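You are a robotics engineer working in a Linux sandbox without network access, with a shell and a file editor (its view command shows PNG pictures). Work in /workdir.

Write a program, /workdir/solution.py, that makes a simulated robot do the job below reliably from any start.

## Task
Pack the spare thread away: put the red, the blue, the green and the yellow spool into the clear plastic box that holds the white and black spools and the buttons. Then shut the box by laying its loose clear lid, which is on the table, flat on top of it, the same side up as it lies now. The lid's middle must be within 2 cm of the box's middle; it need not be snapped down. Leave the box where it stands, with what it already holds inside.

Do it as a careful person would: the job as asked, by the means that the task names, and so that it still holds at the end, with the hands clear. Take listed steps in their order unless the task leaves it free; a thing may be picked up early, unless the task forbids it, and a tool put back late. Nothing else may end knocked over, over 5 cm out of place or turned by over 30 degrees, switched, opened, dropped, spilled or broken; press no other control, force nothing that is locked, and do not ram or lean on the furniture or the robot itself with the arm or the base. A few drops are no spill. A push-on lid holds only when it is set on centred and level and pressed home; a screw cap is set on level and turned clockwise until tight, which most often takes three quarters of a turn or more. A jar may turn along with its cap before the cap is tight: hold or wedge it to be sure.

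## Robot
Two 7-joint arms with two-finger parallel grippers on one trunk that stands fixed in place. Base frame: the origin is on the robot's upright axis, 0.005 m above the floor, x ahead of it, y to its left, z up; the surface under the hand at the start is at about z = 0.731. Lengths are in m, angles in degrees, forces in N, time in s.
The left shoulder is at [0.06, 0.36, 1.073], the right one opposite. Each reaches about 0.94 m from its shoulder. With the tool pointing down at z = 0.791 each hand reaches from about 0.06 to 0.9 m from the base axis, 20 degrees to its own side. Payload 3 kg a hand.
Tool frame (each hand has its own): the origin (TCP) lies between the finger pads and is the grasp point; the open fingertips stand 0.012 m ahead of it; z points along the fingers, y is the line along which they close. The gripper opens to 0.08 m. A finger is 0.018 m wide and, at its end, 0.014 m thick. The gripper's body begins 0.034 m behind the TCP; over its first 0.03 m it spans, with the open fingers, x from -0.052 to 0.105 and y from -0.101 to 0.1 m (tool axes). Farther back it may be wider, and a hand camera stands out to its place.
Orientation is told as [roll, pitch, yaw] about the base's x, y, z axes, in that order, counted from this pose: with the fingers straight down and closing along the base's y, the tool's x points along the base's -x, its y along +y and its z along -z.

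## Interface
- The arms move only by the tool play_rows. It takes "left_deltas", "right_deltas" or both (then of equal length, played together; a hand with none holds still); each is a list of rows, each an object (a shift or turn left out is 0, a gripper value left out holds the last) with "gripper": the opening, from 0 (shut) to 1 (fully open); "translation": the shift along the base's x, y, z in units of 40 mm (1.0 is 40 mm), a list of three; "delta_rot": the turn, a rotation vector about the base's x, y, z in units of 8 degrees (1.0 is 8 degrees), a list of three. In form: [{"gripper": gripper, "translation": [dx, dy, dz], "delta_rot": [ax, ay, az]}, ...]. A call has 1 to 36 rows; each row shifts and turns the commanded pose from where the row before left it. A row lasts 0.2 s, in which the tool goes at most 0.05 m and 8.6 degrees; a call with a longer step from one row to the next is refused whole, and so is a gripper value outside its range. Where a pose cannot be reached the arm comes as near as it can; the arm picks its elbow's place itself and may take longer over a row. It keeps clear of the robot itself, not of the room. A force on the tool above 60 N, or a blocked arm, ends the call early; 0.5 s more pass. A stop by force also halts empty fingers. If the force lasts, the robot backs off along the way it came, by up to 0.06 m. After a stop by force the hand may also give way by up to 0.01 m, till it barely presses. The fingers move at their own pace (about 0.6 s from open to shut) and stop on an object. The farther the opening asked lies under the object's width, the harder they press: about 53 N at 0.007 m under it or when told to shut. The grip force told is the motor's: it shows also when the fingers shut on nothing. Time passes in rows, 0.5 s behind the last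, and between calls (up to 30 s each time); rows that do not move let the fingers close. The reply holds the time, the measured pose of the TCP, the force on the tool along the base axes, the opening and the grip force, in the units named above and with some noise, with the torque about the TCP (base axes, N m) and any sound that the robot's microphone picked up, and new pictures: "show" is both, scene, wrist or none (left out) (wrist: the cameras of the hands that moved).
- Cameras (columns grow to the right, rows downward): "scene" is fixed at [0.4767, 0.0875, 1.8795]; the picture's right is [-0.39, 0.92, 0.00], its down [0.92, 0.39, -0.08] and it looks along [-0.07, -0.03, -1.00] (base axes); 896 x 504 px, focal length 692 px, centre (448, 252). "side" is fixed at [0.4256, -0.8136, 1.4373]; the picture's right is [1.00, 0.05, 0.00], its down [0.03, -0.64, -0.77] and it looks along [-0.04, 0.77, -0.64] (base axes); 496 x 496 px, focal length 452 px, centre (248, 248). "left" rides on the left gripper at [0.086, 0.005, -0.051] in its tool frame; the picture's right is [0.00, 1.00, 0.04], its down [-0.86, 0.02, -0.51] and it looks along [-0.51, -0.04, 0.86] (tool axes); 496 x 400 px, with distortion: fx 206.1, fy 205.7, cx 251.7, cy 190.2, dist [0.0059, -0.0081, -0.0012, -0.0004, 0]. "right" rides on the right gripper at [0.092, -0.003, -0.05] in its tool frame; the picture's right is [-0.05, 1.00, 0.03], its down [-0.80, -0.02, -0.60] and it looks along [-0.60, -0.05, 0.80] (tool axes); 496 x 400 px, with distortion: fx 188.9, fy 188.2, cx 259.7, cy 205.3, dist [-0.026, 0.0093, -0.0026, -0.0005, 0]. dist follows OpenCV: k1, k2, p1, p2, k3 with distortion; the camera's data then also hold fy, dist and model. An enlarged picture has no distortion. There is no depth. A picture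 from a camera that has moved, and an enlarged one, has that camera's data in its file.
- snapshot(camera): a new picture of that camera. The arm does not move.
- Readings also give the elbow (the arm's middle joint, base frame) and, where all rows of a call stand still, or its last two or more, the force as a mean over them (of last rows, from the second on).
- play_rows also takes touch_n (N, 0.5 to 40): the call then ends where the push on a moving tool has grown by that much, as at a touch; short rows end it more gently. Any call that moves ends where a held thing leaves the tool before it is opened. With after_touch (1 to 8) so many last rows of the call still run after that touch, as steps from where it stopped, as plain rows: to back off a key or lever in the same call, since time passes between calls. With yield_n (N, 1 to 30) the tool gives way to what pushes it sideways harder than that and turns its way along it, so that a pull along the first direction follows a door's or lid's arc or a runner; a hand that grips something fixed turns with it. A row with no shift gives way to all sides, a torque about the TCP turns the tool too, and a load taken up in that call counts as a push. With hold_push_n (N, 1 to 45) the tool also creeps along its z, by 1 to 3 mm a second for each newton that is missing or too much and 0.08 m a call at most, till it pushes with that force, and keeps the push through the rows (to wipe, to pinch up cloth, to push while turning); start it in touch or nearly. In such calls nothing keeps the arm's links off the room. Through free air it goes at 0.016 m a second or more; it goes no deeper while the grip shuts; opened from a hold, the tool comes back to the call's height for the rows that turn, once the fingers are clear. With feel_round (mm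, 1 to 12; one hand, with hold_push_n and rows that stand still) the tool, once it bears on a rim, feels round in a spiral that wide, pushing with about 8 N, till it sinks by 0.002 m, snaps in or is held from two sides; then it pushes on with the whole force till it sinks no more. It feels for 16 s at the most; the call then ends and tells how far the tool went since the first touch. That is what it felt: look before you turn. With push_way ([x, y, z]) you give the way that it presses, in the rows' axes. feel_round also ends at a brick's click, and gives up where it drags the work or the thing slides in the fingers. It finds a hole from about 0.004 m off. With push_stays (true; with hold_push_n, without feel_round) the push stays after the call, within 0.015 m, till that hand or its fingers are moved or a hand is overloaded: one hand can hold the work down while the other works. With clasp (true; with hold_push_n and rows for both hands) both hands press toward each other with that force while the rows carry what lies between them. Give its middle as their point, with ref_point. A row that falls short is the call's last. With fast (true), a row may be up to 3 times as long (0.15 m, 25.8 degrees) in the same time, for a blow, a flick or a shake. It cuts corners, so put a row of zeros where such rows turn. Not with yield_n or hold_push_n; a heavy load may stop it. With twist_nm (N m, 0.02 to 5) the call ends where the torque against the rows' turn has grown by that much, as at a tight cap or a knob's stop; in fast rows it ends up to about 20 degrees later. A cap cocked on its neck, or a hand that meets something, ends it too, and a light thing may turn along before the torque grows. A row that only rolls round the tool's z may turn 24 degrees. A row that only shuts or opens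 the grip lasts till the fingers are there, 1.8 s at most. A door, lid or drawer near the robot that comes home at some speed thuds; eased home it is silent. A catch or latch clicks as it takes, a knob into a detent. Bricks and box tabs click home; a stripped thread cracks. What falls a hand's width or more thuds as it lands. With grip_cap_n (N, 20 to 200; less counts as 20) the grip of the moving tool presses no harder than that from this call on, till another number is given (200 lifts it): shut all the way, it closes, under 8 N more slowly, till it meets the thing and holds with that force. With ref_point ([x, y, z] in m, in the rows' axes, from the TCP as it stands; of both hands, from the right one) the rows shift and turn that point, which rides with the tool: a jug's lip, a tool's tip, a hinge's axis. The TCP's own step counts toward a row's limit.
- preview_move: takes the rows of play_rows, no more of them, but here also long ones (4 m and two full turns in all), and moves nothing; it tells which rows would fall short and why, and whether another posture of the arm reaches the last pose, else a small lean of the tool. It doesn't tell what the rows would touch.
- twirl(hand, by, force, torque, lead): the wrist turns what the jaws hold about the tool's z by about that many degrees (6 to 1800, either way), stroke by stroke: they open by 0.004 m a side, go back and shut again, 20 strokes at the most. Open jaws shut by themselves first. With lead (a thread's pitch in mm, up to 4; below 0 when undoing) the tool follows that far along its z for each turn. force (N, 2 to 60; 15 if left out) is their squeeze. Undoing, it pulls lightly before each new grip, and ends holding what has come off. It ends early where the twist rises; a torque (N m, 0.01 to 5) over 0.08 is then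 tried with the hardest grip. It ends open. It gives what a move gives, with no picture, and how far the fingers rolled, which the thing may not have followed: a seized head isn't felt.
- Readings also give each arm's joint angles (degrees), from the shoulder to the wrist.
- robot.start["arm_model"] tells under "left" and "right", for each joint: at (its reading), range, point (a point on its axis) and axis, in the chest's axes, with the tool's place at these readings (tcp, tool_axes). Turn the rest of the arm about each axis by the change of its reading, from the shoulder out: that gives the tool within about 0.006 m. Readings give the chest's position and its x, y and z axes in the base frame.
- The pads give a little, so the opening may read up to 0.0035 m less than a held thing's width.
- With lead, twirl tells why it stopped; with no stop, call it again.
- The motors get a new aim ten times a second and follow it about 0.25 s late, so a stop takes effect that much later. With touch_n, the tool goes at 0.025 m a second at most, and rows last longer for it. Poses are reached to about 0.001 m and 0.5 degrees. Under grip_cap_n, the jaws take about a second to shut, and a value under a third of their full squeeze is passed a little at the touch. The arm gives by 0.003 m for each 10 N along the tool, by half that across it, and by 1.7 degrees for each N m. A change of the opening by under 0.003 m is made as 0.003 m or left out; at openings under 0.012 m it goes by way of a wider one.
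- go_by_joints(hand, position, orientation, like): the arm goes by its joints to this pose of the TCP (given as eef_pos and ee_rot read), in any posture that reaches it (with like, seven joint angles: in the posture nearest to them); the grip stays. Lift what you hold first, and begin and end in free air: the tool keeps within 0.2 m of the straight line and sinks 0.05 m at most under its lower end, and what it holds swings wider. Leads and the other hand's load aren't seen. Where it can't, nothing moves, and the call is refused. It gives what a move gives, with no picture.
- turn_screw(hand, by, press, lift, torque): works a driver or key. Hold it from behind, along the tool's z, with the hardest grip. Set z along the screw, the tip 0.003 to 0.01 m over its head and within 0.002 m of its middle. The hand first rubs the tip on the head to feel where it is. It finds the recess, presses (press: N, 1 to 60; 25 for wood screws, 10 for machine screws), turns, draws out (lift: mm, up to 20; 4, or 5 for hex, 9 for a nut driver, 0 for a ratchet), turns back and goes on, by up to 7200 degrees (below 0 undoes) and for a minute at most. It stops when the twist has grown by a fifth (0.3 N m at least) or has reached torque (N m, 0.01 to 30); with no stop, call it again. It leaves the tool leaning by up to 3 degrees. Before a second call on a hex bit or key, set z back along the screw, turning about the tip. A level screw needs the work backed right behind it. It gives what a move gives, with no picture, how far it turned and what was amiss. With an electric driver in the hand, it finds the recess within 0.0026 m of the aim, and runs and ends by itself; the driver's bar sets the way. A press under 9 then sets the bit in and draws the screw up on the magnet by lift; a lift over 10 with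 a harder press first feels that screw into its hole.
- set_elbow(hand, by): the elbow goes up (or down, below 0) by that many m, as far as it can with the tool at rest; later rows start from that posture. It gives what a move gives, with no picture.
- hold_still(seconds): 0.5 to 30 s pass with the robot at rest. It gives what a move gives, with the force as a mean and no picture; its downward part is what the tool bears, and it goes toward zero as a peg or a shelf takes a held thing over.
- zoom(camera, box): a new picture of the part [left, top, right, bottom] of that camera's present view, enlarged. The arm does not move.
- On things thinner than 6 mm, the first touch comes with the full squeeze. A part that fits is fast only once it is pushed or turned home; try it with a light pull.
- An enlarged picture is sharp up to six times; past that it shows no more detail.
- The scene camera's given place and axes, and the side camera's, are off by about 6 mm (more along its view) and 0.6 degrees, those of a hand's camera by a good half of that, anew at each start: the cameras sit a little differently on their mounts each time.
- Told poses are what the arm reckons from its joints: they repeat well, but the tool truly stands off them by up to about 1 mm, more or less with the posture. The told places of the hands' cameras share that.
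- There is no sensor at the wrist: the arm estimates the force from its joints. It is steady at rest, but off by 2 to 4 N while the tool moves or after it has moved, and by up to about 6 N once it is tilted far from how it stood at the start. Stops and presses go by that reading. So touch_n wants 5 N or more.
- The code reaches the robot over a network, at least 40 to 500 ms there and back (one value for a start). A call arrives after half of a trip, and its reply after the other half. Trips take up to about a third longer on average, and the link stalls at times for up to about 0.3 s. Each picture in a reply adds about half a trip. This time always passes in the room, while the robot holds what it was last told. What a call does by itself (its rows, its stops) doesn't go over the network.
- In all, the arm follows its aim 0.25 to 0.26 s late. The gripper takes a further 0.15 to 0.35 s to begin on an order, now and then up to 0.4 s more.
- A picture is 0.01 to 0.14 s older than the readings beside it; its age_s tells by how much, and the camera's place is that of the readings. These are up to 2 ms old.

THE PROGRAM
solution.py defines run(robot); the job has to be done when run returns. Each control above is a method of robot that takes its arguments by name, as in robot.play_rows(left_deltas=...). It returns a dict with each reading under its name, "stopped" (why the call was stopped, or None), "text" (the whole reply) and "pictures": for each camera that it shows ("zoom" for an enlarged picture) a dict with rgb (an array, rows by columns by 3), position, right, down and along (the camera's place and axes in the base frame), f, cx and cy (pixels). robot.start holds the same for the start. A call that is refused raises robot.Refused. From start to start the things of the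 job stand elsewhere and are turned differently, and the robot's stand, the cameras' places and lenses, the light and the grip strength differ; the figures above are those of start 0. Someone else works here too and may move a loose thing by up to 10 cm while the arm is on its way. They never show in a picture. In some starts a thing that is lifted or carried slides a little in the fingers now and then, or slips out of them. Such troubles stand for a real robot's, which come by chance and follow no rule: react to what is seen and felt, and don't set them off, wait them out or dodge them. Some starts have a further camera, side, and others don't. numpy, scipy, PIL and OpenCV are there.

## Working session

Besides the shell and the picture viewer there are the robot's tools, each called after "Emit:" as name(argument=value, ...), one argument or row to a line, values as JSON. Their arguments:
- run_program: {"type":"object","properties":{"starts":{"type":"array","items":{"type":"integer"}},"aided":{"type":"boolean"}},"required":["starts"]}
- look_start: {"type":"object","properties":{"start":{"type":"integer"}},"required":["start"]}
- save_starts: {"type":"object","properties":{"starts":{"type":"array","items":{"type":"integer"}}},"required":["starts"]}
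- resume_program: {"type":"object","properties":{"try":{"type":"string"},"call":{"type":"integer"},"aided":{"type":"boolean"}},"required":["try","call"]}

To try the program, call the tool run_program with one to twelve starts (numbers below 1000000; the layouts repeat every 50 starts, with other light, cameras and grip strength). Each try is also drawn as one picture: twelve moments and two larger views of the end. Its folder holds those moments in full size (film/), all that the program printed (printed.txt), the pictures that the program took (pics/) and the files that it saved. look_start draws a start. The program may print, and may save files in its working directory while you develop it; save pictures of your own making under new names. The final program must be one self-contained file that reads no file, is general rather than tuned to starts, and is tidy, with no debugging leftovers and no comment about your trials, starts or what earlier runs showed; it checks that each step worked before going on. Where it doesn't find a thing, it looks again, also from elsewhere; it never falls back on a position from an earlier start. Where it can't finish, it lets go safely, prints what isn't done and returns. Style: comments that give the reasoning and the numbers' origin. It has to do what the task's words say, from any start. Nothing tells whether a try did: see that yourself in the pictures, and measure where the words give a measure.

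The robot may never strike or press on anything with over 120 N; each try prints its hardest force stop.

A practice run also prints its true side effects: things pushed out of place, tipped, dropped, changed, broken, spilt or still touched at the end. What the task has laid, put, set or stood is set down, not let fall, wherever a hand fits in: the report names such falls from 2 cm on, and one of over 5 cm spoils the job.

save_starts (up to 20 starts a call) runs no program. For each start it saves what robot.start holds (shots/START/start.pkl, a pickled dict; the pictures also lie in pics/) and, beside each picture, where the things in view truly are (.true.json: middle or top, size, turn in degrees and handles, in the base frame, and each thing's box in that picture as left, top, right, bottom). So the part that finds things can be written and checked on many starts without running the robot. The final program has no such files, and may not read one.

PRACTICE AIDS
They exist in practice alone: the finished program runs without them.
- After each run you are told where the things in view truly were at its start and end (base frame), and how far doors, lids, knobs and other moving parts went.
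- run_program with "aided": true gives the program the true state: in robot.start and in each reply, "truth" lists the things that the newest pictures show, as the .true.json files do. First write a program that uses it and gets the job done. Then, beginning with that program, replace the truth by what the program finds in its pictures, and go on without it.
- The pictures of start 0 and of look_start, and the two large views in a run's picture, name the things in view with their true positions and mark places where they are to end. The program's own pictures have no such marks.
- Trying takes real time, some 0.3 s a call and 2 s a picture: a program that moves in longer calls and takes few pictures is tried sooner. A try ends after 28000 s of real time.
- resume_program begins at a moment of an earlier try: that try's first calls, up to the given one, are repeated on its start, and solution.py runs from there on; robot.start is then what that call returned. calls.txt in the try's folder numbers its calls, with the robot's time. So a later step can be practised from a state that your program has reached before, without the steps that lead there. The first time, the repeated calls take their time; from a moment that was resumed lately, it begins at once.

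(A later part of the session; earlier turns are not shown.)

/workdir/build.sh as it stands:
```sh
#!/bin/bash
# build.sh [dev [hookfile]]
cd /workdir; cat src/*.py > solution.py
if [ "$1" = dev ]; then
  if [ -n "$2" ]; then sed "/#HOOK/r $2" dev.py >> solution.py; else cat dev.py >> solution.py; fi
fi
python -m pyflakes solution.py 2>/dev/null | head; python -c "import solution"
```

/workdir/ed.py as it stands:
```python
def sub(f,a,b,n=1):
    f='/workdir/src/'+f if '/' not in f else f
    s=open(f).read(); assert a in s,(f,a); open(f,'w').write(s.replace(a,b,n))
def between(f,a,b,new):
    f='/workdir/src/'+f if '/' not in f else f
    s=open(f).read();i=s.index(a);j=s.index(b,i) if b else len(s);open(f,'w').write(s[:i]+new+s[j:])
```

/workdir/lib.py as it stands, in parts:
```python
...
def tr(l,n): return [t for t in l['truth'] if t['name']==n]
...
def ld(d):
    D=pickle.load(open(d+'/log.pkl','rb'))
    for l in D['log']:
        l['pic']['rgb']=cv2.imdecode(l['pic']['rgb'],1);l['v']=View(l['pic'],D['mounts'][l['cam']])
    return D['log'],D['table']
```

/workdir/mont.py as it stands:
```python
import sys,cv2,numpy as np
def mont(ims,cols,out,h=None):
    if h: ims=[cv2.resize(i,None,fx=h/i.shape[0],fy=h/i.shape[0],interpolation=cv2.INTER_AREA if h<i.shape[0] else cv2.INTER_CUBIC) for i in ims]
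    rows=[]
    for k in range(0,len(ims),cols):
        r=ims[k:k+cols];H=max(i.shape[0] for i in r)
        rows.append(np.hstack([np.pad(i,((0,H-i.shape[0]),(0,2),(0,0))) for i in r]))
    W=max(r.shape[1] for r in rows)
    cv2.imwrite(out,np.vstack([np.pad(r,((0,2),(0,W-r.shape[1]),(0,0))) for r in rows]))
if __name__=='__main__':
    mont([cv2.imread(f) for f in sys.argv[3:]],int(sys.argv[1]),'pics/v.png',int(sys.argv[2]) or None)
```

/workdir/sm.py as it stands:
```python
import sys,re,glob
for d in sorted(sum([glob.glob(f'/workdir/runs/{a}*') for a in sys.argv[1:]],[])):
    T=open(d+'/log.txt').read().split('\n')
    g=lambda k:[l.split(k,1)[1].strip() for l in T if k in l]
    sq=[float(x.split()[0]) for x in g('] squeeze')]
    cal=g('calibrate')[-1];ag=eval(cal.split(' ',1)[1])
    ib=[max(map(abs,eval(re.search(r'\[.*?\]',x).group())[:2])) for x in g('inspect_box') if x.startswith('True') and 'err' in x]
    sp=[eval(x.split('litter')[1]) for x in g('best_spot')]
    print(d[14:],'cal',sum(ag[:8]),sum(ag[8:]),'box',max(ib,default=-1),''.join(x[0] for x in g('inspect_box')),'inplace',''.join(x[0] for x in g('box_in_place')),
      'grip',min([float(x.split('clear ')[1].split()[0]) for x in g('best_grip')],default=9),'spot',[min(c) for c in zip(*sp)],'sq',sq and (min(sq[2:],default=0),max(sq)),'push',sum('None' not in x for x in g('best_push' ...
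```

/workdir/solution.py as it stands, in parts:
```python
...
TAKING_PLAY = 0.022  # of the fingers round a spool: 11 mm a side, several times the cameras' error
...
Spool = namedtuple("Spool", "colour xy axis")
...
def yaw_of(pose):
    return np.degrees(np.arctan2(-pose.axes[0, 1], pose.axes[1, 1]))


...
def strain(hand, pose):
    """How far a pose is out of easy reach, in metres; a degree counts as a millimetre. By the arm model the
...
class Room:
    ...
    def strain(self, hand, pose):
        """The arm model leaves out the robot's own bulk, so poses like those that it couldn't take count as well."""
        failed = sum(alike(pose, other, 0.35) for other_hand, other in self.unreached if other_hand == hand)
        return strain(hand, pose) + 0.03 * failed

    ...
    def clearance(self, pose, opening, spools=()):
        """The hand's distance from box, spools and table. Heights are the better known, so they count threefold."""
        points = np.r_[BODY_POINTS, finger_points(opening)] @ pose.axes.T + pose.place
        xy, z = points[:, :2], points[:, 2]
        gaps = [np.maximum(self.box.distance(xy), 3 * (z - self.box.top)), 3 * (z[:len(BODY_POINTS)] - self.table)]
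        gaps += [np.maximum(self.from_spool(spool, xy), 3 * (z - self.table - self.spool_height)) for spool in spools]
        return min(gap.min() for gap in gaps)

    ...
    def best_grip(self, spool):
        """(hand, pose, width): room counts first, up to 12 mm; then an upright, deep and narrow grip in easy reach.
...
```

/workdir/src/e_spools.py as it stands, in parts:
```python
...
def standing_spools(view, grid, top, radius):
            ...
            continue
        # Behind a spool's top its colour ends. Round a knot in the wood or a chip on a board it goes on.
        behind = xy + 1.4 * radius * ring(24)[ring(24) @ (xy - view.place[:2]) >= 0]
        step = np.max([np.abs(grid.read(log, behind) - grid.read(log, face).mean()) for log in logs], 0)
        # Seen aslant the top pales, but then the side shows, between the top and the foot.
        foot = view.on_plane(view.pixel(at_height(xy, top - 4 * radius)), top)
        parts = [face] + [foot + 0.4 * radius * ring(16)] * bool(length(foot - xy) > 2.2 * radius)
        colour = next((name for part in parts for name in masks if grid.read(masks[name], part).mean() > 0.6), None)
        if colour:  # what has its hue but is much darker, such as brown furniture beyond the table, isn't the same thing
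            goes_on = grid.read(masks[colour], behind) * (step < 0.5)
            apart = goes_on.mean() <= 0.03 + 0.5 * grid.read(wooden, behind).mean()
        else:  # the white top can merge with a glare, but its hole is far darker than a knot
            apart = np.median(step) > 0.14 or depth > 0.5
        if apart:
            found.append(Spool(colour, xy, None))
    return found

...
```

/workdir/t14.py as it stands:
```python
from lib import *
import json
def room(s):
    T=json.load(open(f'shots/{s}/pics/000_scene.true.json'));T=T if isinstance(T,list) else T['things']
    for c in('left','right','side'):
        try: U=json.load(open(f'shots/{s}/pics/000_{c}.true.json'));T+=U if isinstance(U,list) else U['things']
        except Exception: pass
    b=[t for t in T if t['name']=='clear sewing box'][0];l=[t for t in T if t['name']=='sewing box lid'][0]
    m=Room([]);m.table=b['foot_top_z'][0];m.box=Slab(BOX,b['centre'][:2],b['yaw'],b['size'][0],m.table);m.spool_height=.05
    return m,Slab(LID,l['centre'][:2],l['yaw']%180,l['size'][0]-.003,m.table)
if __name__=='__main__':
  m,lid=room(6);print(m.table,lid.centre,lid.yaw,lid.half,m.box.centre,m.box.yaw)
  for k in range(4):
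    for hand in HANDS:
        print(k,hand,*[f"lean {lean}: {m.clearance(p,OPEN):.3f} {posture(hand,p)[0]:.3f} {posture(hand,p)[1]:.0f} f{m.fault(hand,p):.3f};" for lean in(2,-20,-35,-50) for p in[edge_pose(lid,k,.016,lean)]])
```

Emit:
run_program(
  starts=[36,86,132,118,106,158,171,138,183,211,227,239],
  aided=true,
)

```text
start 36: the program ran to its end; ended at 418 s after 224 calls; force stops 0; side effects: none; picture: runs/033_start36/film.png
truly, at the start (base frame, m): thread spool middle [0.297, 0.31, 0.826], turned 27.0 degrees; clear sewing box middle [0.449, 0.01, 0.839], turned -126.0 degrees; thread spool middle [0.373, 0.342, 0.826], turned -133.0 degrees; thread spool middle [0.434, 0.467, 0.826], turned -88.0 degrees; thread spool middle [0.375, 0.41, 0.826], turned 45.0 degrees; sewing box lid middle [0.399, -0.382, 0.804], turned -86.0 degrees; thread spool middle [0.466, -0.002, 0.83], turned -126.0 degrees; thread spool middle [0.443, 0.066, 0.83], turned -126.0 degrees; coat button middle [0.434, -0.037, 0.805], turned -126.0 degrees; coat button middle [0.414, -0.066, 0.805], turned -126.0 degrees; coat button middle [0.395, -0.01, 0.805], turned -126.0 degrees; coat button middle [0.375, -0.038, 0.805], turned -126.0 degrees; scrap tray middle [0.626, 0.434, 0.815], turned -100.0 degrees; scrap circuit board middle [0.617, 0.377, 0.805], turned -100.0 degrees; scrap circuit board middle [0.627, 0.435, 0.805], turned -100.0 degrees; cross-head screwdriver middle [0.685, 0.084, 0.805], turned 2.0 degrees
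truly, at the end (base frame, m): thread spool middle [0.498, 0.064, 0.83], turned -52.0 degrees; clear sewing box middle [0.448, 0.011, 0.839], turned -126.0 degrees; thread spool middle [0.421, 0.021, 0.83], turned -134.0 degrees; thread spool middle [0.456, -0.061, 0.83], turned -99.0 degrees; thread spool middle [0.517, 0.029, 0.83], turned 55.0 degrees; sewing box lid middle [0.448, 0.011, 0.88], turned -126.0 degrees; pen middle [-0.045, 0.985, 1.006], turned 51.0 degrees
truly, parts that move: kitchen scale tare button slides from 0 (shut) to 2 (open) mm: -0 at the start, -0 to -0 on the way, -0 at the end; multimeter dial turns from 0 (shut) to 100 (open) degrees: 0 at the start, 0 to 0 on the way, 0 at the end

start 86: the program ran to its end; ended at 422 s after 222 calls; force stops 0; side effects: none; picture: runs/033_start86/film.png
truly, at the start (base frame, m): thread spool middle [0.297, 0.31, 0.826], turned 27.0 degrees; clear sewing box middle [0.449, 0.01, 0.839], turned -126.0 degrees; thread spool middle [0.373, 0.342, 0.826], turned -133.0 degrees; thread spool middle [0.434, 0.467, 0.826], turned -88.0 degrees; thread spool middle [0.375, 0.41, 0.826], turned 45.0 degrees; sewing box lid middle [0.399, -0.382, 0.804], turned -86.0 degrees; thread spool middle [0.466, -0.002, 0.83], turned -126.0 degrees; cross-head screwdriver middle [0.685, 0.084, 0.805], turned 2.0 degrees; small steel dish middle [0.715, -0.056, 0.814], turned -54.0 degrees; cleaning brush middle [0.739, 0.034, 0.808], turned 5.0 degrees; star screwdriver middle [0.683, 0.114, 0.805], turned 5.0 degrees; lid middle [0.907, -0.043, 0.925], turned -114.0 degrees; thread spool middle [0.443, 0.066, 0.83], turned -126.0 degrees; flat screwdriver middle [0.724, 0.141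, 0.805], turned -4.0 degrees; coat button middle [0.434, -0.037, 0.805], turned -126.0 degrees; coat button middle [0.414, -0.066, 0.805], turned -126.0 degrees
truly, at the end (base frame, m): thread spool middle [0.498, 0.062, 0.83], turned -52.0 degrees; clear sewing box middle [0.449, 0.012, 0.839], turned -125.0 degrees; thread spool middle [0.429, 0.024, 0.83], turned -134.0 degrees; thread spool middle [0.457, -0.059, 0.83], turned -98.0 degrees; thread spool middle [0.518, 0.03, 0.83], turned 45.0 degrees; sewing box lid middle [0.449, 0.011, 0.88], turned -126.0 degrees
truly, parts that move: kitchen scale tare button slides from 0 (shut) to 2 (open) mm: -0 at the start, -0 to -0 on the way, -0 at the end; multimeter dial turns from 0 (shut) to 100 (open) degrees: 0 at the start, 0 to 0 on the way, 0 at the end

start 132: the program ran to its end; ended at 435 s after 222 calls; force stops 0; side effects: none; picture: runs/033_start132/film.png
truly, at the start (base frame, m): thread spool middle [0.474, 0.448, 0.832], turned -163.0 degrees; clear sewing box middle [0.548, -0.081, 0.847], turned 81.0 degrees; thread spool middle [0.515, 0.102, 0.832], turned -38.0 degrees; thread spool middle [0.623, 0.443, 0.832], turned 39.0 degrees; thread spool middle [0.579, 0.246, 0.832], turned -112.0 degrees; sewing box lid middle [0.555, -0.466, 0.812], turned -85.0 degrees; thread spool middle [0.527, -0.077, 0.837], turned 81.0 degrees; thread spool middle [0.578, -0.129, 0.837], turned 81.0 degrees; coat button middle [0.54, -0.031, 0.813], turned 81.0 degrees; coat button middle [0.587, -0.038, 0.813], turned 81.0 degrees; coat button middle [0.545, 0.004, 0.813], turned 81.0 degrees; coat button middle [0.593, -0.003, 0.813], turned 81.0 degrees
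truly, at the end (base frame, m): thread spool middle [0.524, -0.162, 0.837], turned 138.0 degrees; clear sewing box middle [0.549, -0.081, 0.847], turned 81.0 degrees; thread spool middle [0.513, -0.018, 0.837], turned 22.0 degrees; thread spool middle [0.524, -0.125, 0.837], turned 18.0 degrees; thread spool middle [0.572, -0.089, 0.837], turned -103.0 degrees; sewing box lid middle [0.546, -0.08, 0.889], turned -99.0 degrees
truly, parts that move: multimeter dial turns from 0 (shut) to 100 (open) degrees: 0 at the start, 0 to 0 on the way, 0 at the end

start 118: the program ran to its end; ended at 456 s after 222 calls; force stops 0; side effects: none; picture: runs/033_start118/film.png
truly, at the start (base frame, m): thread spool middle [0.53, 0.124, 0.823], turned 70.0 degrees; clear sewing box middle [0.673, 0.083, 0.834], turned -87.0 degrees; thread spool middle [0.546, 0.389, 0.823], turned -172.0 degrees; thread spool middle [0.561, 0.446, 0.823], turned 27.0 degrees; thread spool middle [0.662, 0.378, 0.823], turned -68.0 degrees; sewing box lid middle [0.581, -0.441, 0.8], turned -87.0 degrees; coat button middle [0.645, 0.0, 0.801], turned -87.0 degrees; coat button middle [0.643, 0.034, 0.801], turned -87.0 degrees; coat button middle [0.692, 0.002, 0.801], turned -87.0 degrees; thread spool middle [0.693, 0.083, 0.828], turned -87.0 degrees; coat button middle [0.69, 0.037, 0.801], turned -87.0 degrees; thread spool middle [0.634, 0.122, 0.828], turned -87.0 degrees
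truly, at the end (base frame, m): thread spool middle [0.717, 0.133, 0.828], turned 149.0 degrees; clear sewing box middle [0.673, 0.082, 0.834], turned -88.0 degrees; thread spool middle [0.684, 0.143, 0.828], turned 120.0 degrees; thread spool middle [0.719, 0.031, 0.828], turned 58.0 degrees; thread spool middle [0.645, 0.068, 0.828], turned -48.0 degrees; sewing box lid middle [0.673, 0.082, 0.874], turned -87.0 degrees
truly, parts that move: multimeter dial turns from 0 (shut) to 100 (open) degrees: 0 at the start, 0 to 0 on the way, 0 at the end

start 106: the program ran to its end; ended at 478 s after 260 calls; force stops 0; side effects: none; picture: runs/033_start106/film.png
truly, at the start (base frame, m): thread spool middle [0.445, 0.387, 0.814], turned 133.0 degrees; clear sewing box middle [0.408, -0.016, 0.827], turned -122.0 degrees; thread spool middle [0.39, 0.492, 0.814], turned -162.0 degrees; thread spool middle [0.374, 0.257, 0.814], turned 41.0 degrees; thread spool middle [0.528, 0.24, 0.814], turned -7.0 degrees; sewing box lid middle [0.34, -0.333, 0.793], turned -94.0 degrees; thread spool middle [0.426, -0.026, 0.818], turned -122.0 degrees; thread spool middle [0.4, 0.038, 0.818], turned -122.0 degrees; coat button middle [0.397, -0.063, 0.794], turned -122.0 degrees; coat button middle [0.358, -0.039, 0.794], turned -122.0 degrees; coat button middle [0.379, -0.092, 0.794], turned -122.0 degrees; cross-head screwdriver middle [0.643, 0.072, 0.794], turned -8.0 degrees; coat button middle [0.34, -0.067, 0.794], turned -122.0 degrees; small steel dish middle [0.684, -0.079, 0.803], turned -83.0 degrees; star screwdriver middle [0.679, 0.108, 0.794], turned -3.0 degrees; flat screwdriver middle [0.681, 0.137, 0.794], turned 0.0 degrees
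truly, at the end (base frame, m): thread spool middle [0.377, -0.011, 0.818], turned 113.0 degrees; clear sewing box middle [0.408, -0.015, 0.827], turned -122.0 degrees; thread spool middle [0.453, 0.042, 0.818], turned 88.0 degrees; thread spool middle [0.42, -0.084, 0.818], turned 72.0 degrees; thread spool middle [0.441, 0.007, 0.818], turned -37.0 degrees; sewing box lid middle [0.408, -0.015, 0.867], turned -122.0 degrees; pen middle [0.055, 1.046, 0.989], turned -4.0 degrees
truly, parts that move: kitchen scale tare button slides from 0 (shut) to 2 (open) mm: -0 at the start, -0 to -0 on the way, -0 at the end; multimeter dial turns from 0 (shut) to 100 (open) degrees: 0 at the start, 0 to 0 on the way, 0 at the end; soldering station switch turns from 0 (shut) to 16 (open) degrees: -0 at the start, -0 to -0 on the way, -0 at the end

start 158: the program ran to its end; ended at 425 s after 239 calls; force stops 0; side effects: none; picture: runs/033_start158/film.png
truly, at the start (base frame, m): thread spool middle [0.46, 0.266, 0.748], turned 23.0 degrees; clear sewing box middle [0.429, -0.068, 0.761], turned 7.0 degrees; thread spool middle [0.542, 0.268, 0.748], turned 18.0 degrees; thread spool middle [0.529, 0.325, 0.748], turned -12.0 degrees; thread spool middle [0.503, 0.217, 0.748], turned -22.0 degrees; sewing box lid middle [0.381, -0.359, 0.729], turned -89.0 degrees; lid middle [0.811, -0.08, 0.839], turned -118.0 degrees; small steel dish middle [0.674, -0.071, 0.739], turned -61.0 degrees; coat button middle [0.507, -0.087, 0.73], turned 7.0 degrees; black test lead plug middle [0.652, -0.279, 0.761], turned -89.0 degrees; coat button middle [0.501, -0.044, 0.73], turned 7.0 degrees; black test lead middle [0.698, -0.194, 0.731]; coat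 button middle [0.475, -0.091, 0.73], turned 7.0 degrees; isopropyl alcohol bottle middle [0.811, -0.08, 0.784], turned -118.0 degrees; coat button middle [0.47, -0.048, 0.73], turned 7.0 degrees; thread spool middle [0.426, -0.049, 0.752], turned 7.0 degrees
truly, at the end (base frame, m): thread spool middle [0.447, -0.081, 0.752], turned 23.0 degrees; clear sewing box middle [0.428, -0.067, 0.761], turned 7.0 degrees; thread spool middle [0.489, -0.068, 0.752], turned 47.0 degrees; thread spool middle [0.356, -0.071, 0.752], turned 38.0 degrees; thread spool middle [0.378, -0.032, 0.752], turned -32.0 degrees; sewing box lid middle [0.428, -0.067, 0.798], turned 7.0 degrees
truly, parts that move: kitchen scale tare button slides from 0 (shut) to 2 (open) mm: -0 at the start, -0 to -0 on the way, -0 at the end; multimeter dial turns from 0 (shut) to 100 (open) degrees: 0 at the start, 0 to 0 on the way, 0 at the end

start 171: the program ran to its end; ended at 478 s after 243 calls; force stops 0; side effects: none; picture: runs/033_start171/film.png
truly, at the start (base frame, m): thread spool middle [0.412, 0.357, 0.76], turned -101.0 degrees; clear sewing box middle [0.51, -0.098, 0.772], turned -85.0 degrees; thread spool middle [0.432, 0.144, 0.76], turned 29.0 degrees; thread spool middle [0.408, 0.241, 0.76], turned 119.0 degrees; thread spool middle [0.561, 0.39, 0.76], turned -114.0 degrees; sewing box lid middle [0.42, -0.393, 0.74], turned -92.0 degrees; thread spool middle [0.53, -0.096, 0.763], turned -85.0 degrees; thread spool middle [0.473, -0.062, 0.763], turned -85.0 degrees; coat button middle [0.528, -0.14, 0.741], turned -85.0 degrees; coat button middle [0.485, -0.143, 0.741], turned -85.0 degrees; coat button middle [0.531, -0.172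, 0.741], turned -85.0 degrees; coat button middle [0.487, -0.175, 0.741], turned -85.0 degrees; cleaning brush middle [0.708, -0.046, 0.743], turned 8.0 degrees; small steel dish middle [0.752, -0.139, 0.749], turned -105.0 degrees; cross-head screwdriver middle [0.748, 0.002, 0.741], turned -2.0 degrees; star screwdriver middle [0.731, 0.029, 0.741], turned -1.0 degrees
truly, at the end (base frame, m): thread spool middle [0.508, -0.026, 0.763], turned -152.0 degrees; clear sewing box middle [0.51, -0.097, 0.772], turned -85.0 degrees; thread spool middle [0.557, -0.141, 0.763], turned -69.0 degrees; thread spool middle [0.522, -0.057, 0.763], turned 152.0 degrees; thread spool middle [0.469, -0.118, 0.763], turned -74.0 degrees; sewing box lid middle [0.508, -0.097, 0.811], turned -85.0 degrees
truly, parts that move: multimeter dial turns from 0 (shut) to 100 (open) degrees: 0 at the start, 0 to 0 on the way, 0 at the end; kitchen scale tare button slides from 0 (shut) to 2 (open) mm: -0 at the start, -0 to -0 on the way, -0 at the end

start 138: the program ran to its end; ended at 455 s after 221 calls; force stops 0; side effects: none; picture: runs/033_start138/film.png
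truly, at the start (base frame, m): thread spool middle [0.368, 0.315, 0.772], turned 127.0 degrees; clear sewing box middle [0.462, 0.087, 0.784], turned 117.0 degrees; thread spool middle [0.384, 0.436, 0.772], turned 70.0 degrees; thread spool middle [0.439, 0.461, 0.772], turned -81.0 degrees; thread spool middle [0.479, 0.503, 0.772], turned 106.0 degrees; sewing box lid middle [0.436, -0.304, 0.751], turned -88.0 degrees; thread spool middle [0.51, 0.067, 0.776], turned 117.0 degrees; thread spool middle [0.444, 0.078, 0.776], turned 117.0 degrees; coat button middle [0.429, 0.119, 0.753], turned 117.0 degrees; coat button middle [0.468, 0.139, 0.753], turned 117.0 degrees; coat button middle [0.414, 0.148, 0.753], turned 117.0 degrees; coat button middle [0.453, 0.167, 0.753], turned 117.0 degrees; scrap circuit board middle [0.649, 0.491, 0.752], turned -88.0 degrees; scrap tray middle [0.651, 0.436, 0.762], turned -88.0 degrees; scrap circuit board middle [0.651, 0.437, 0.752], turned -88.0 degrees; scrap circuit board middle [0.653, 0.382, 0.752], turned -88.0 degrees
truly, at the end (base frame, m): thread spool middle [0.48, 0.018, 0.776], turned 119.0 degrees; clear sewing box middle [0.46, 0.087, 0.784], turned 117.0 degrees; thread spool middle [0.459, 0.108, 0.776], turned -10.0 degrees; thread spool middle [0.398, 0.108, 0.776], turned -31.0 degrees; thread spool middle [0.46, 0.048, 0.776], turned 77.0 degrees; sewing box lid middle [0.459, 0.087, 0.821], turned -63.0 degrees
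truly, parts that move: kitchen scale tare button slides from 0 (shut) to 2 (open) mm: -0 at the start, -0 to -0 on the way, -0 at the end; multimeter dial turns from 0 (shut) to 100 (open) degrees: 0 at the start, 0 to 0 on the way, 0 at the end; soldering station switch turns from 0 (shut) to 16 (open) degrees: -0 at the start, -0 to -0 on the way, -0 at the end

start 183: the program ran to its end; ended at 442 s after 227 calls; force stops 0; side effects: none; picture: runs/033_start183/film.png
truly, at the start (base frame, m): thread spool middle [0.355, 0.526, 0.836], turned 123.0 degrees; clear sewing box middle [0.487, 0.224, 0.848], turned -105.0 degrees; thread spool middle [0.496, 0.465, 0.836], turned -132.0 degrees; thread spool middle [0.509, 0.524, 0.836], turned -51.0 degrees; thread spool middle [0.548, 0.606, 0.836], turned 14.0 degrees; sewing box lid middle [0.435, -0.305, 0.814], turned -85.0 degrees; coat button middle [0.48, 0.141, 0.815], turned -105.0 degrees; thread spool middle [0.507, 0.219, 0.84], turned -105.0 degrees; coat button middle [0.435, 0.153, 0.815], turned -105.0 degrees; coat button middle [0.49, 0.174, 0.815], turned -105.0 degrees; coat button middle [0.444, 0.187, 0.815], turned -105.0 degrees; thread spool middle [0.462, 0.274, 0.84], turned -105.0 degrees; cleaning brush middle [0.696, 0.075, 0.818], turned 30.0 degrees; cross-head screwdriver middle [0.702, 0.153, 0.815], turned 18.0 degrees; star screwdriver middle [0.713, 0.193, 0.815], turned 6.0 degrees; flat screwdriver middle [0.719, 0.262, 0.815], turned 24.0 degrees
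truly, at the end (base frame, m): thread spool middle [0.52, 0.174, 0.84], turned 114.0 degrees; clear sewing box middle [0.487, 0.224, 0.848], turned -105.0 degrees; thread spool middle [0.512, 0.287, 0.84], turned 159.0 degrees; thread spool middle [0.436, 0.223, 0.84], turned -50.0 degrees; thread spool middle [0.544, 0.264, 0.84], turned 23.0 degrees; sewing box lid middle [0.484, 0.224, 0.891], turned -105.0 degrees
truly, parts that move: multimeter dial turns from 0 (shut) to 100 (open) degrees: 0 at the start, 0 to 0 on the way, 0 at the end; soldering station switch turns from 0 (shut) to 16 (open) degrees: -0 at the start, -0 to -0 on the way, -0 at the end; heat dial turns from 0 (shut) to 100 (open) degrees: 0 at the start, 0 to 0 on the way, 0 at the end; kitchen scale tare button slides from 0 (shut) to 2 (open) mm: -0 at the start, -0 to -0 on the way, -0 at the end

start 211: the program ran to its end; ended at 442 s after 242 calls; force stops 0; side effects: none; picture: runs/033_start211/film.png
truly, at the start (base frame, m): thread spool middle [0.429, 0.205, 0.755], turned 6.0 degrees; clear sewing box middle [0.551, -0.036, 0.769], turned 6.0 degrees; thread spool middle [0.549, 0.23, 0.755], turned -63.0 degrees; thread spool middle [0.498, 0.265, 0.755], turned 134.0 degrees; thread spool middle [0.593, 0.379, 0.755], turned 56.0 degrees; sewing box lid middle [0.505, -0.36, 0.737], turned -86.0 degrees; thread spool middle [0.516, -0.073, 0.759], turned 6.0 degrees; thread spool middle [0.549, -0.016, 0.759], turned 6.0 degrees; coat button middle [0.598, -0.06, 0.738], turned 6.0 degrees; coat button middle [0.63, -0.057, 0.738], turned 6.0 degrees; coat button middle [0.594, -0.017, 0.738], turned 6.0 degrees; coat button middle [0.626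, -0.013, 0.738], turned 6.0 degrees; black test lead plug middle [0.777, -0.265, 0.769], turned -86.0 degrees; small steel dish middle [0.801, -0.076, 0.746], turned -69.0 degrees; red test lead plug middle [0.779, -0.296, 0.769], turned -86.0 degrees; cleaning brush middle [0.784, -0.001, 0.74], turned 22.0 degrees
truly, at the end (base frame, m): thread spool middle [0.568, -0.041, 0.759], turned 18.0 degrees; clear sewing box middle [0.553, -0.032, 0.769], turned 6.0 degrees; thread spool middle [0.576, -0.075, 0.759], turned -94.0 degrees; thread spool middle [0.504, 0.004, 0.759], turned 116.0 degrees; thread spool middle [0.493, -0.031, 0.759], turned 89.0 degrees; sewing box lid middle [0.552, -0.032, 0.806], turned 6.0 degrees
truly, parts that move: multimeter dial turns from 0 (shut) to 100 (open) degrees: 0 at the start, 0 to 0 on the way, 0 at the end

start 227: the program ran to its end; ended at 473 s after 237 calls; force stops 0; side effects: none; picture: runs/033_start227/film.png
truly, at the start (base frame, m): thread spool middle [0.605, 0.316, 0.733], turned -176.0 degrees; clear sewing box middle [0.554, 0.025, 0.744], turned 99.0 degrees; thread spool middle [0.475, 0.214, 0.733], turned -129.0 degrees; thread spool middle [0.428, 0.262, 0.733], turned -39.0 degrees; thread spool middle [0.567, 0.533, 0.733], turned -56.0 degrees; sewing box lid middle [0.462, -0.26, 0.713], turned -87.0 degrees; thread spool middle [0.536, 0.022, 0.737], turned 99.0 degrees; thread spool middle [0.592, -0.007, 0.737], turned 99.0 degrees; coat button middle [0.534, 0.064, 0.714], turned 99.0 degrees; coat button middle [0.529, 0.094, 0.714], turned 99.0 degrees; coat button middle [0.575, 0.07, 0.714], turned 99.0 degrees; coat button middle [0.57, 0.101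, 0.714], turned 99.0 degrees; scrap tray middle [0.731, 0.454, 0.723], turned -73.0 degrees; scrap circuit board middle [0.731, 0.455, 0.714], turned -73.0 degrees; scrap circuit board middle [0.746, 0.405, 0.714], turned -73.0 degrees; flat screwdriver middle [0.701, 0.192, 0.714], turned 2.0 degrees
truly, at the end (base frame, m): thread spool middle [0.591, 0.053, 0.737], turned -126.0 degrees; clear sewing box middle [0.554, 0.025, 0.744], turned 99.0 degrees; thread spool middle [0.55, 0.083, 0.737], turned -130.0 degrees; thread spool middle [0.561, -0.043, 0.737], turned -68.0 degrees; thread spool middle [0.559, 0.045, 0.737], turned -145.0 degrees; sewing box lid middle [0.554, 0.025, 0.779], turned -81.0 degrees
truly, parts that move: multimeter dial turns from 0 (shut) to 100 (open) degrees: 0 at the start, 0 to 0 on the way, 0 at the end; kitchen scale tare button slides from 0 (shut) to 2 (open) mm: -0 at the start, -0 to -0 on the way, -0 at the end

start 239: the program ran to its end; ended at 394 s after 223 calls; force stops 0; side effects: none; picture: runs/033_start239/film.png
truly, at the start (base frame, m): thread spool middle [0.439, 0.545, 0.729], turned -47.0 degrees; clear sewing box middle [0.504, 0.241, 0.74], turned -85.0 degrees; thread spool middle [0.399, 0.252, 0.729], turned -140.0 degrees; thread spool middle [0.474, 0.411, 0.729], turned -119.0 degrees; thread spool middle [0.54, 0.428, 0.729], turned -66.0 degrees; sewing box lid middle [0.447, -0.229, 0.709], turned -85.0 degrees; coat button middle [0.484, 0.167, 0.71], turned -85.0 degrees; coat button middle [0.525, 0.171, 0.71], turned -85.0 degrees; coat button middle [0.481, 0.197, 0.71], turned -85.0 degrees; coat button middle [0.522, 0.201, 0.71], turned -85.0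 degrees; thread spool middle [0.523, 0.243, 0.733], turned -85.0 degrees; thread spool middle [0.468, 0.275, 0.733], turned -85.0 degrees; cross-head screwdriver middle [0.672, 0.172, 0.71], turned 9.0 degrees; small steel dish middle [0.717, 0.059, 0.718], turned -80.0 degrees; star screwdriver middle [0.686, 0.211, 0.71], turned 6.0 degrees; flat screwdriver middle [0.683, 0.236, 0.71], turned 9.0 degrees
truly, at the end (base frame, m): thread spool middle [0.503, 0.311, 0.733], turned -116.0 degrees; clear sewing box middle [0.504, 0.242, 0.74], turned -85.0 degrees; thread spool middle [0.504, 0.185, 0.733], turned 171.0 degrees; thread spool middle [0.484, 0.225, 0.733], turned -58.0 degrees; thread spool middle [0.517, 0.278, 0.733], turned -36.0 degrees; sewing box lid middle [0.502, 0.244, 0.778], turned -84.0 degrees
truly, parts that move: sim card drawer slides from 0 (shut) to 93 (open) mm: 0 at the start, 0 to 0 on the way, 0 at the end; multimeter dial turns from 0 (shut) to 100 (open) degrees: 0 at the start, 0 to 0 on the way, 0 at the end; heat dial turns from 0 (shut) to 100 (open) degrees: 0 at the start, 0 to 0 on the way, 0 at the end; soldering station switch turns from 0 (shut) to 16 (open) degrees: -0 at the start, -0 to -0 on the way, -0 at the end
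```

```bash
cd /workdir && python sm.py 033 | cut -c1-200; for d in runs/033*; do echo -n "$(grep -c best_grip $d/log.txt):"; grep -B1 -E "lid_around" $d/log.txt | grep -o "outlines \[[0-9.]*" | cut -d[ -f2 | tr '\n' ' '; echo -n "| "; done; echo; python - <<'E'
from lib import *
for d in ('runs/033_start211','runs/033_start138'):
    L,z=ld(d);last=None
    for i,l in enumerate(L):
        t=tr(l,'clear sewing box')
        if t and t[0]['centre']!=last: last=t[0]['centre'];print(i,len(L),l['tag'],last)
E
grep -E "squeeze|lid_path" runs/033_start211/log.txt | tail -4
```

```text
033_start106 cal 598 493 box 0.9 TTTTT inplace TTTTFT grip 0.037 spot [0.011, 0.014, 0.01, 0.008] sq (15.6, 20.9) push 2 lid ['[-2.0, 0.0, 0.0]'] match 0.95
033_start118 cal 429 618 box 0.6 TTTTT inplace TTTTT grip 0.012 spot [0.01, 0.014, 0.009, 0.006] sq (15.4, 21.2) push 0 lid ['[0.0, 0.0, 0.0]'] match 0.96
033_start132 cal 637 475 box 1.5 TTTTT inplace TTTTT grip 0.012 spot [0.013, 0.014, 0.01, 0.007] sq (17.5, 22.3) push 0 lid ['[-2.0, 0.0, 0.0]'] match 0.94
033_start138 cal 812 968 box 1.8 TTTTT inplace TTTTT grip 0.014 spot [0.012, 0.013, 0.009, 0.006] sq (18.6, 22.5) push 0 lid ['[2.0, 2.0, 0.0]'] match 0.96
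033_start158 cal 708 517 box 0.8 TTTTT inplace TTTTFT grip 0.013 spot [0.013, 0.014, 0.009, 0.004] sq (14.4, 20.5) push 1 lid ['[-2.0, 2.0, 0.0]'] match 0.98
033_start171 cal 822 637 box 1.1 TTTTT inplace TTTTT grip 0.039 spot [0.01, 0.012, 0.009, 0.006] sq (18.0, 22.6) push 1 lid ['[-2.0, 0.0, 0.0]'] match 0.95
033_start183 cal 413 698 box 1.3 TTTTT inplace TTTTT grip 0.016 spot [0.014, 0.013, 0.009, 0.007] sq (16.5, 20.6) push 0 lid ['[-4.0, 0.0, 0.0]'] match 0.92
033_start211 cal 689 438 box 2.2 TTTTT inplace TTTTFT grip 0.036 spot [0.011, 0.013, 0.009, 0.006] sq (19.2, 23.2) push 1 lid ['[0.0, 2.0, 0.0]'] match 0.98
033_start227 cal 592 389 box 2.0 TTTTT inplace TTTTT grip 0.039 spot [0.008, 0.013, 0.011, 0.001] sq (15.2, 20.4) push 1 lid ['[0.0, 2.0, 0.0]'] match 0.97
033_start239 cal 339 555 box 2.3 TTTTT inplace TTTTT grip 0.012 spot [0.01, 0.013, 0.008, 0.003] sq (18.0, 22.4) push 0 lid ['[0.0, 4.0, 0.0]'] match 0.97
033_start36 cal 580 411 box 0.7 TTTTT inplace TTTTT grip 0.024 spot [0.014, 0.014, 0.01, 0.008] sq (15.1, 22.0) push 0 lid ['[-2.0, -0.0, 0.0]'] match 0.91
033_start86 cal 659 631 box 1.2 TTTTT inplace TTTTT grip 0.024 spot [0.012, 0.015, 0.01, 0.007] sq (15.8, 22.9) push 0 lid ['[-2.0, 2.0, 0.0]'] match 0.94
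4:0.94 0.78 0.99 | 4:0.95 0.85 0.99 | 4:0.93 0.89 0.98 | 4:0.88 0.78 0.98 | 4:0.92 0.86 0.98 | 4:0.93 0.87 0.97 | 4:0.91 0.76 0.98 | 4:0.89 0.89 0.99 | 4:0.9 0.87 1.0 | 4:0.89 0.86 0.95 | 4:0.93 0.82 0.98 | 4:0.88 0.7 0.98 | 
0 53 survey [0.551, -0.036, 0.769]
51 53 lid_on_box [0.553, -0.032, 0.769]
0 49 survey [0.462, 0.087, 0.784]
47 49 lid_on_box [0.46, 0.087, 0.784]
224|410.9 [48] squeeze 20.2 [-19.0, 8.0, -3.0] [19.0, -7.0, 0.0]
225|412.9 [48] squeeze 19.3 [-21.0, 4.0, -1.0] [17.0, -5.0, -0.0]
226|414.9 [48] squeeze 20.4 [-21.0, 1.0, -2.0] [19.0, -2.0, -1.0]
227|416.8 [48] squeeze 20.1 [-21.0, -1.0, -2.0] [20.0, -1.0, -1.0]
```

```bash
cd /workdir && python - <<'E'
from ed import *
sub('e_spools.py',"# what has its hue but is much darker, such as brown furniture beyond the table, isn't the same thing","# its hue in a much darker shade is another thing, such as brown furniture beyond the table")
E
./build.sh && rm -rf src_bak5 && cp -r src src_bak5; awk 'length>120{print FILENAME": "FNR}' solution.py; wc -l solution.py; python -m pyflakes solution.py; python -m pycodestyle --max-line-length=120 solution.py 2>/dev/null | head; grep -nE "open\(|truth|pickle|imwrite|print\(|trial|start [0-9]|run [0-9]" solution.py; diff <(cat src_bak4/*.py) solution.py; cat src/b_calib.py
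```

```text
1348 solution.py
1340:                print("Looking again:", trouble)
1344:        print(f"Not done: these spools aren't in the box: {', '.join(job.room.missing())}. The box is still open.")
1346:        print("Not done: the spools are in the box, but the lid doesn't lie on it as it should.")
30a31
> EASY_REACH = 0.69  # from shoulder to wrist: 3 cm short of the straight arm
456,457c457,459
<         if colour:
<             apart = grid.read(masks[colour], behind).mean() <= 0.03 + 0.5 * grid.read(wooden, behind).mean()
---
>         if colour:  # its hue in a much darker shade is another thing, such as brown furniture beyond the table
>             goes_on = grid.read(masks[colour], behind) * (step < 0.5)
>             apart = goes_on.mean() <= 0.03 + 0.5 * grid.read(wooden, behind).mean()
604c606
<     return max(0, 0.23 - stretch, stretch - 0.69, crowding) + max(0, abs(roll + 45) - 140) / 1000
---
>     return max(0, 0.23 - stretch, stretch - EASY_REACH, crowding) + max(0, abs(roll + 45) - 140) / 1000
741c743,744
< # The underside of the gripper's body and of its camera, in the tool frame, from the robot's description.
---
> # The underside of the gripper's body, from the robot's description, and of its camera: a tilted cube of 25 mm whose
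> # seat varies by 7 mm. Both are in the tool frame.
744c747
<     + [(x, y, z) for x, z in ((0.08, -0.034), (0.105, -0.034), (0.125, -0.06)) for y in (-0.03, 0, 0.03)])
---
>     + [(x, y, z) for x, z in ((0.075, -0.055), (0.1, -0.046), (0.115, -0.064)) for y in (-0.02, 0, 0.02)])
754,755c757,763
< def edge_pose(lid, k, out, lean=2):
<     """Both open fingertips `out` from side k of the lid and level with its foot, with the camera outward.
---
> def alike(a, b, radians):
>     """Whether two poses are over the same spot, to about a hand's thickness, and are turned alike."""
>     return length((a.place - b.place)[:2]) < 0.035 and np.allclose(a.axes, b.axes, atol=radians)
> 
> 
> def edge_pose(lid, k, out, lean=2, aside=0.0):
>     """The fingertips `out` from side k of the lid, `aside` from its middle and level with its foot, camera outward.
759c767
<     contact = at_height(lid.centre + turn2(direction)[:, 0] * (lid.half[k % 2] + out), lid.foot)
---
>     contact = at_height(lid.centre + turn2(direction) @ [lid.half[k % 2] + out, aside], lid.foot)
763,765c771,781
< def clasp_poses(lid, out=0.014):
<     """The hands at the lid's short sides. They come down 14 mm out, which a look beforehand makes sure is enough."""
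<     return {"left": edge_pose(lid, 0, out), "right": edge_pose(lid, 2, out)}
---
> def is_far(lid):
>     """Whether the left arm has to stretch for a lid that lies on the right."""
>     return posture("left", edge_pose(lid, 0, 0))[0] > EASY_REACH
> 
> 
> def clasp_poses(lid, far, out=0.014):
>     """The hands at the lid's short sides. They come down 14 mm out, which a look beforehand makes sure is enough.
>     For a `far` lid the left hand gains 6 cm of reach: it leans out till its fingers meet the lid's edge halfway up,
>     and it shuts them and moves to where the nearer one would be."""
>     left = edge_pose(lid, 0, out, 14, OPEN / 2) if far else edge_pose(lid, 0, out)
>     return {"left": left, "right": edge_pose(lid, 2, out)}
775a792
>         self.blind = []  # grips on the way to which the spool didn't show
782,784c799,800
<         alike = [other for other_hand, other in self.unreached if other_hand == hand
<                  and length((other.place - pose.place)[:2]) < 0.035 and np.allclose(other.axes, pose.axes, atol=0.35)]
<         return strain(hand, pose) + 0.03 * len(alike)
---
>         failed = sum(alike(pose, other, 0.35) for other_hand, other in self.unreached if other_hand == hand)
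>         return strain(hand, pose) + 0.03 * failed
814c830,831
<         """(hand, pose, width): room counts first, up to 12 mm; then an upright, deep and narrow grip in easy reach."""
---
>         """(hand, pose, width): room counts first, up to 12 mm; then an upright, deep and narrow grip in easy reach.
>         Where the spool didn't show from one side, the camera goes to another, which has another background."""
822c839,840
<             return (room - self.strain(hand, pose) - beyond[hand] - 0.002 * awkwardness(hand, pose)
---
>             blind = sum(alike(pose, other, 1.0) for other in self.blind)
>             return (room - self.strain(hand, pose) - beyond[hand] - 0.002 * awkwardness(hand, pose) - 0.004 * blind
855c873
<         return sum(self.fault(hand, pose) for hand, pose in clasp_poses(lid).items())
---
>         return sum(self.fault(hand, pose) for hand, pose in clasp_poses(lid, is_far(lid)).items())
911c929
<             strains = [self.strain(*held) for at in path(degrees, bow) for held in clasp_poses(at, 0).items()]
---
>             strains = [self.strain(*held) for at in path(degrees, bow) for held in clasp_poses(at, far, 0).items()]
914c932
<         least = (self.box.yaw - lid.yaw) % 180
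---
>         far, least = is_far(lid), (self.box.yaw - lid.yaw) % 180
1074a1093
>                     room.blind.append(grip)
1165a1185,1186
>         heel = max(-0.018 * pose.axes[2, 0], 0)  # leaning out, a finger touches with its outer edge first
>         pose = shifted(pose, heel * UP)
1173c1194
<         return above * UP
---
>         return (heel + above) * UP
1203c1224,1225
<         arms, box, beside = self.arms, self.room.box, clasp_poses(lid)
---
>         arms, box, far = self.arms, self.room.box, is_far(lid)
>         beside = clasp_poses(lid, far)
1206c1228
<             arms.fingers(hand, OPEN)
---
>             arms.fingers(hand, 0 if far and hand == "left" else OPEN)
1211c1233
<                      for hand, pose in clasp_poses(lid, 0).items()}
---
>                      for hand, pose in clasp_poses(lid, far, 0).items()}
1214c1236
<         for above in (0.14, 0.055):
---
>         for above in (0.14, 0.085 if far else 0.055):  # leaning out takes the left camera 3 cm lower
1241c1263,1264
<             arms.move({hand: shifted(pose, level[hand]) for hand, pose in clasp_poses(at, out).items()}, step, 2)
---
>             poses = clasp_poses(at, is_far(lid), out)
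>             arms.move({hand: shifted(poses[hand], level[hand]) for hand in HANDS}, step, 2)

# ------------------------------------------------------------- calibration

def grain(view, grid, z):
    """The fine pattern of the plane, free of light and shade; clipped so that clutter doesn't outweigh wood."""
    rgb, covered = view.from_above(grid, z)
    grey = np.log(rgb.mean(-1) + 10)
    return np.clip(smooth(grey, 1) - smooth(grey, 4), -0.04, 0.04) * covered, covered, rgb


def rough_table_height(scene, hand, centre):
    """The height at which two cameras see the same pattern, allowing 3 cm for their mounting errors."""
    inner, outer = Grid(centre, 0.21, 0.003), Grid(centre, 0.24, 0.003)
    heights = hand.place[2] - np.arange(0.16, 0.62, 0.005)  # from just under the fingers to a low table
    likeness = [cv2.matchTemplate(grain(scene, outer, z)[0], grain(hand, inner, z)[0], cv2.TM_CCORR_NORMED).max()
                for z in heights]
    return heights[np.argmax(likeness)], max(likeness)


def tie_points(a, b, centre, z, slack):
    """Pixels of two views that show the same bit of bare wood, sought `slack` mm around."""
    grid, r = Grid(centre, 0.26, 0.001), 22  # a patch of 45 mm holds several lines of the grain
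    (grain_a, has_a, rgb), (grain_b, has_b, _) = grain(a, grid, z), grain(b, grid, z)
    if (has_a & has_b).mean() < 0.03:
        return np.zeros((0, 2)), np.zeros((0, 2))
    usable = ndimage.minimum_filter(has_a & has_b, 2 * r + 1)
    bare = is_wood(smooth(rgb, 1.2), wood_colour(rgb[has_a & has_b]), 0.6, 0.06)
    usable &= ndimage.uniform_filter(bare.astype(np.float32), 2 * r + 1) > 0.99
    pairs, far = [], r + slack
    for i in range(far, len(usable) - far, r):
        for j in range(far, len(usable) - far, r):
            if not usable[i, j]:
                continue
            match = cv2.matchTemplate(grain_b[i - far:i + far + 1, j - far:j + far + 1],
                                      grain_a[i - r:i + r + 1, j - r:j + r + 1], cv2.TM_CCOEFF_NORMED)
            u, v = np.unravel_index(match.argmax(), match.shape)
            if match[u, v] > 0.45 and 0 < u < 2 * slack and 0 < v < 2 * slack:  # a true peak, and beyond chance
                shift = np.array([u + vertex(*match[u - 1:u + 2, v]), v + vertex(*match[u, v - 1:v + 2])]) - slack
                pairs.append((grid.xy[i, j], grid.xy[i, j] + shift * grid.cell))
    pairs = at_height(np.reshape(pairs, (-1, 2, 2)), z)
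    return a.pixel(pairs[:, 0]), b.pixel(pairs[:, 1])


def calibrate(pairs, mounts, z):
    """Adjust the mounts and the table's height till all pairs (view, view, place) agree on the wood.

    The hand cameras look from several known poses, which ties everything to the arms' own frame.
    Gives the height and, for each pair, the number of ties that agree within a millimetre."""
    names = list(mounts)
    # Stated mounting errors: 0.6 degrees and 6 mm (more along the view), a good half of that on the hands.
    spread = np.concatenate([np.array([0.01, 0.01, 0.01, 0.006, 0.006, 0.012]) * (0.6 if n in HANDS else 1)
                             for n in names])
    x = np.concatenate([mounts[n] for n in names] + [[z]])

    def gaps(x):
        for k, name in enumerate(names):
            mounts[name][:] = x[6 * k:6 * k + 6]
        return [a.on_plane(pa, x[-1]) - b.on_plane(pb, x[-1]) for (a, b, _), (pa, pb) in zip(pairs, ties)]

    # At the scene camera's distance those errors come to about 12 mm, and the first search allows thrice that.
    for slack, scales in ((36, (0.01, 0.003, 0.001)), (5, (0.001, 0.0006))):
        ties = [tie_points(a, b, centre, x[-1], slack) for a, b, centre in pairs]
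        for scale in scales:
            # False matches lose their weight step by step. The ties of one picture share the arm's
            # error of up to a millimetre, so each counts as if it were good to only 2 mm.
            weight = 1 / np.sqrt(1 + (length(np.concatenate(gaps(x))) / scale) ** 2)[:, None] / 0.002
            x = least_squares(lambda x: np.r_[(np.concatenate(gaps(x)) * weight).ravel(), x[:-1] / spread],
                              x, x_scale=0.01, max_nfev=6).x
        agreeing = [int((length(g) < 0.001).sum()) for g in gaps(x)]
    return x[-1], agreeing
python3.13: No module named pyflakes
```

```bash
cd /workdir && python - <<'E'
from t14 import *
m,lid=room(36);m.outside=[Spool('red',np.array([.297,.31]),None),Spool('blue',np.array([.373,.342]),None)]
for _ in range(4):
    h,g,w=m.best_grip(m.outside[0]);print(h,round(yaw_of(g)),round(m.clearance(g,w+TAKING_PLAY,m.outside[1:]),3),round(m.strain(h,g),3));m.blind.append(g)
E
cmp <(cat src/*.py) solution.py && echo clean build
```

```text
right 115 0.028 0.018
right 50 0.051 0.018
right -170 0.058 0.018
right -15 0.043 0.018
clean build
```

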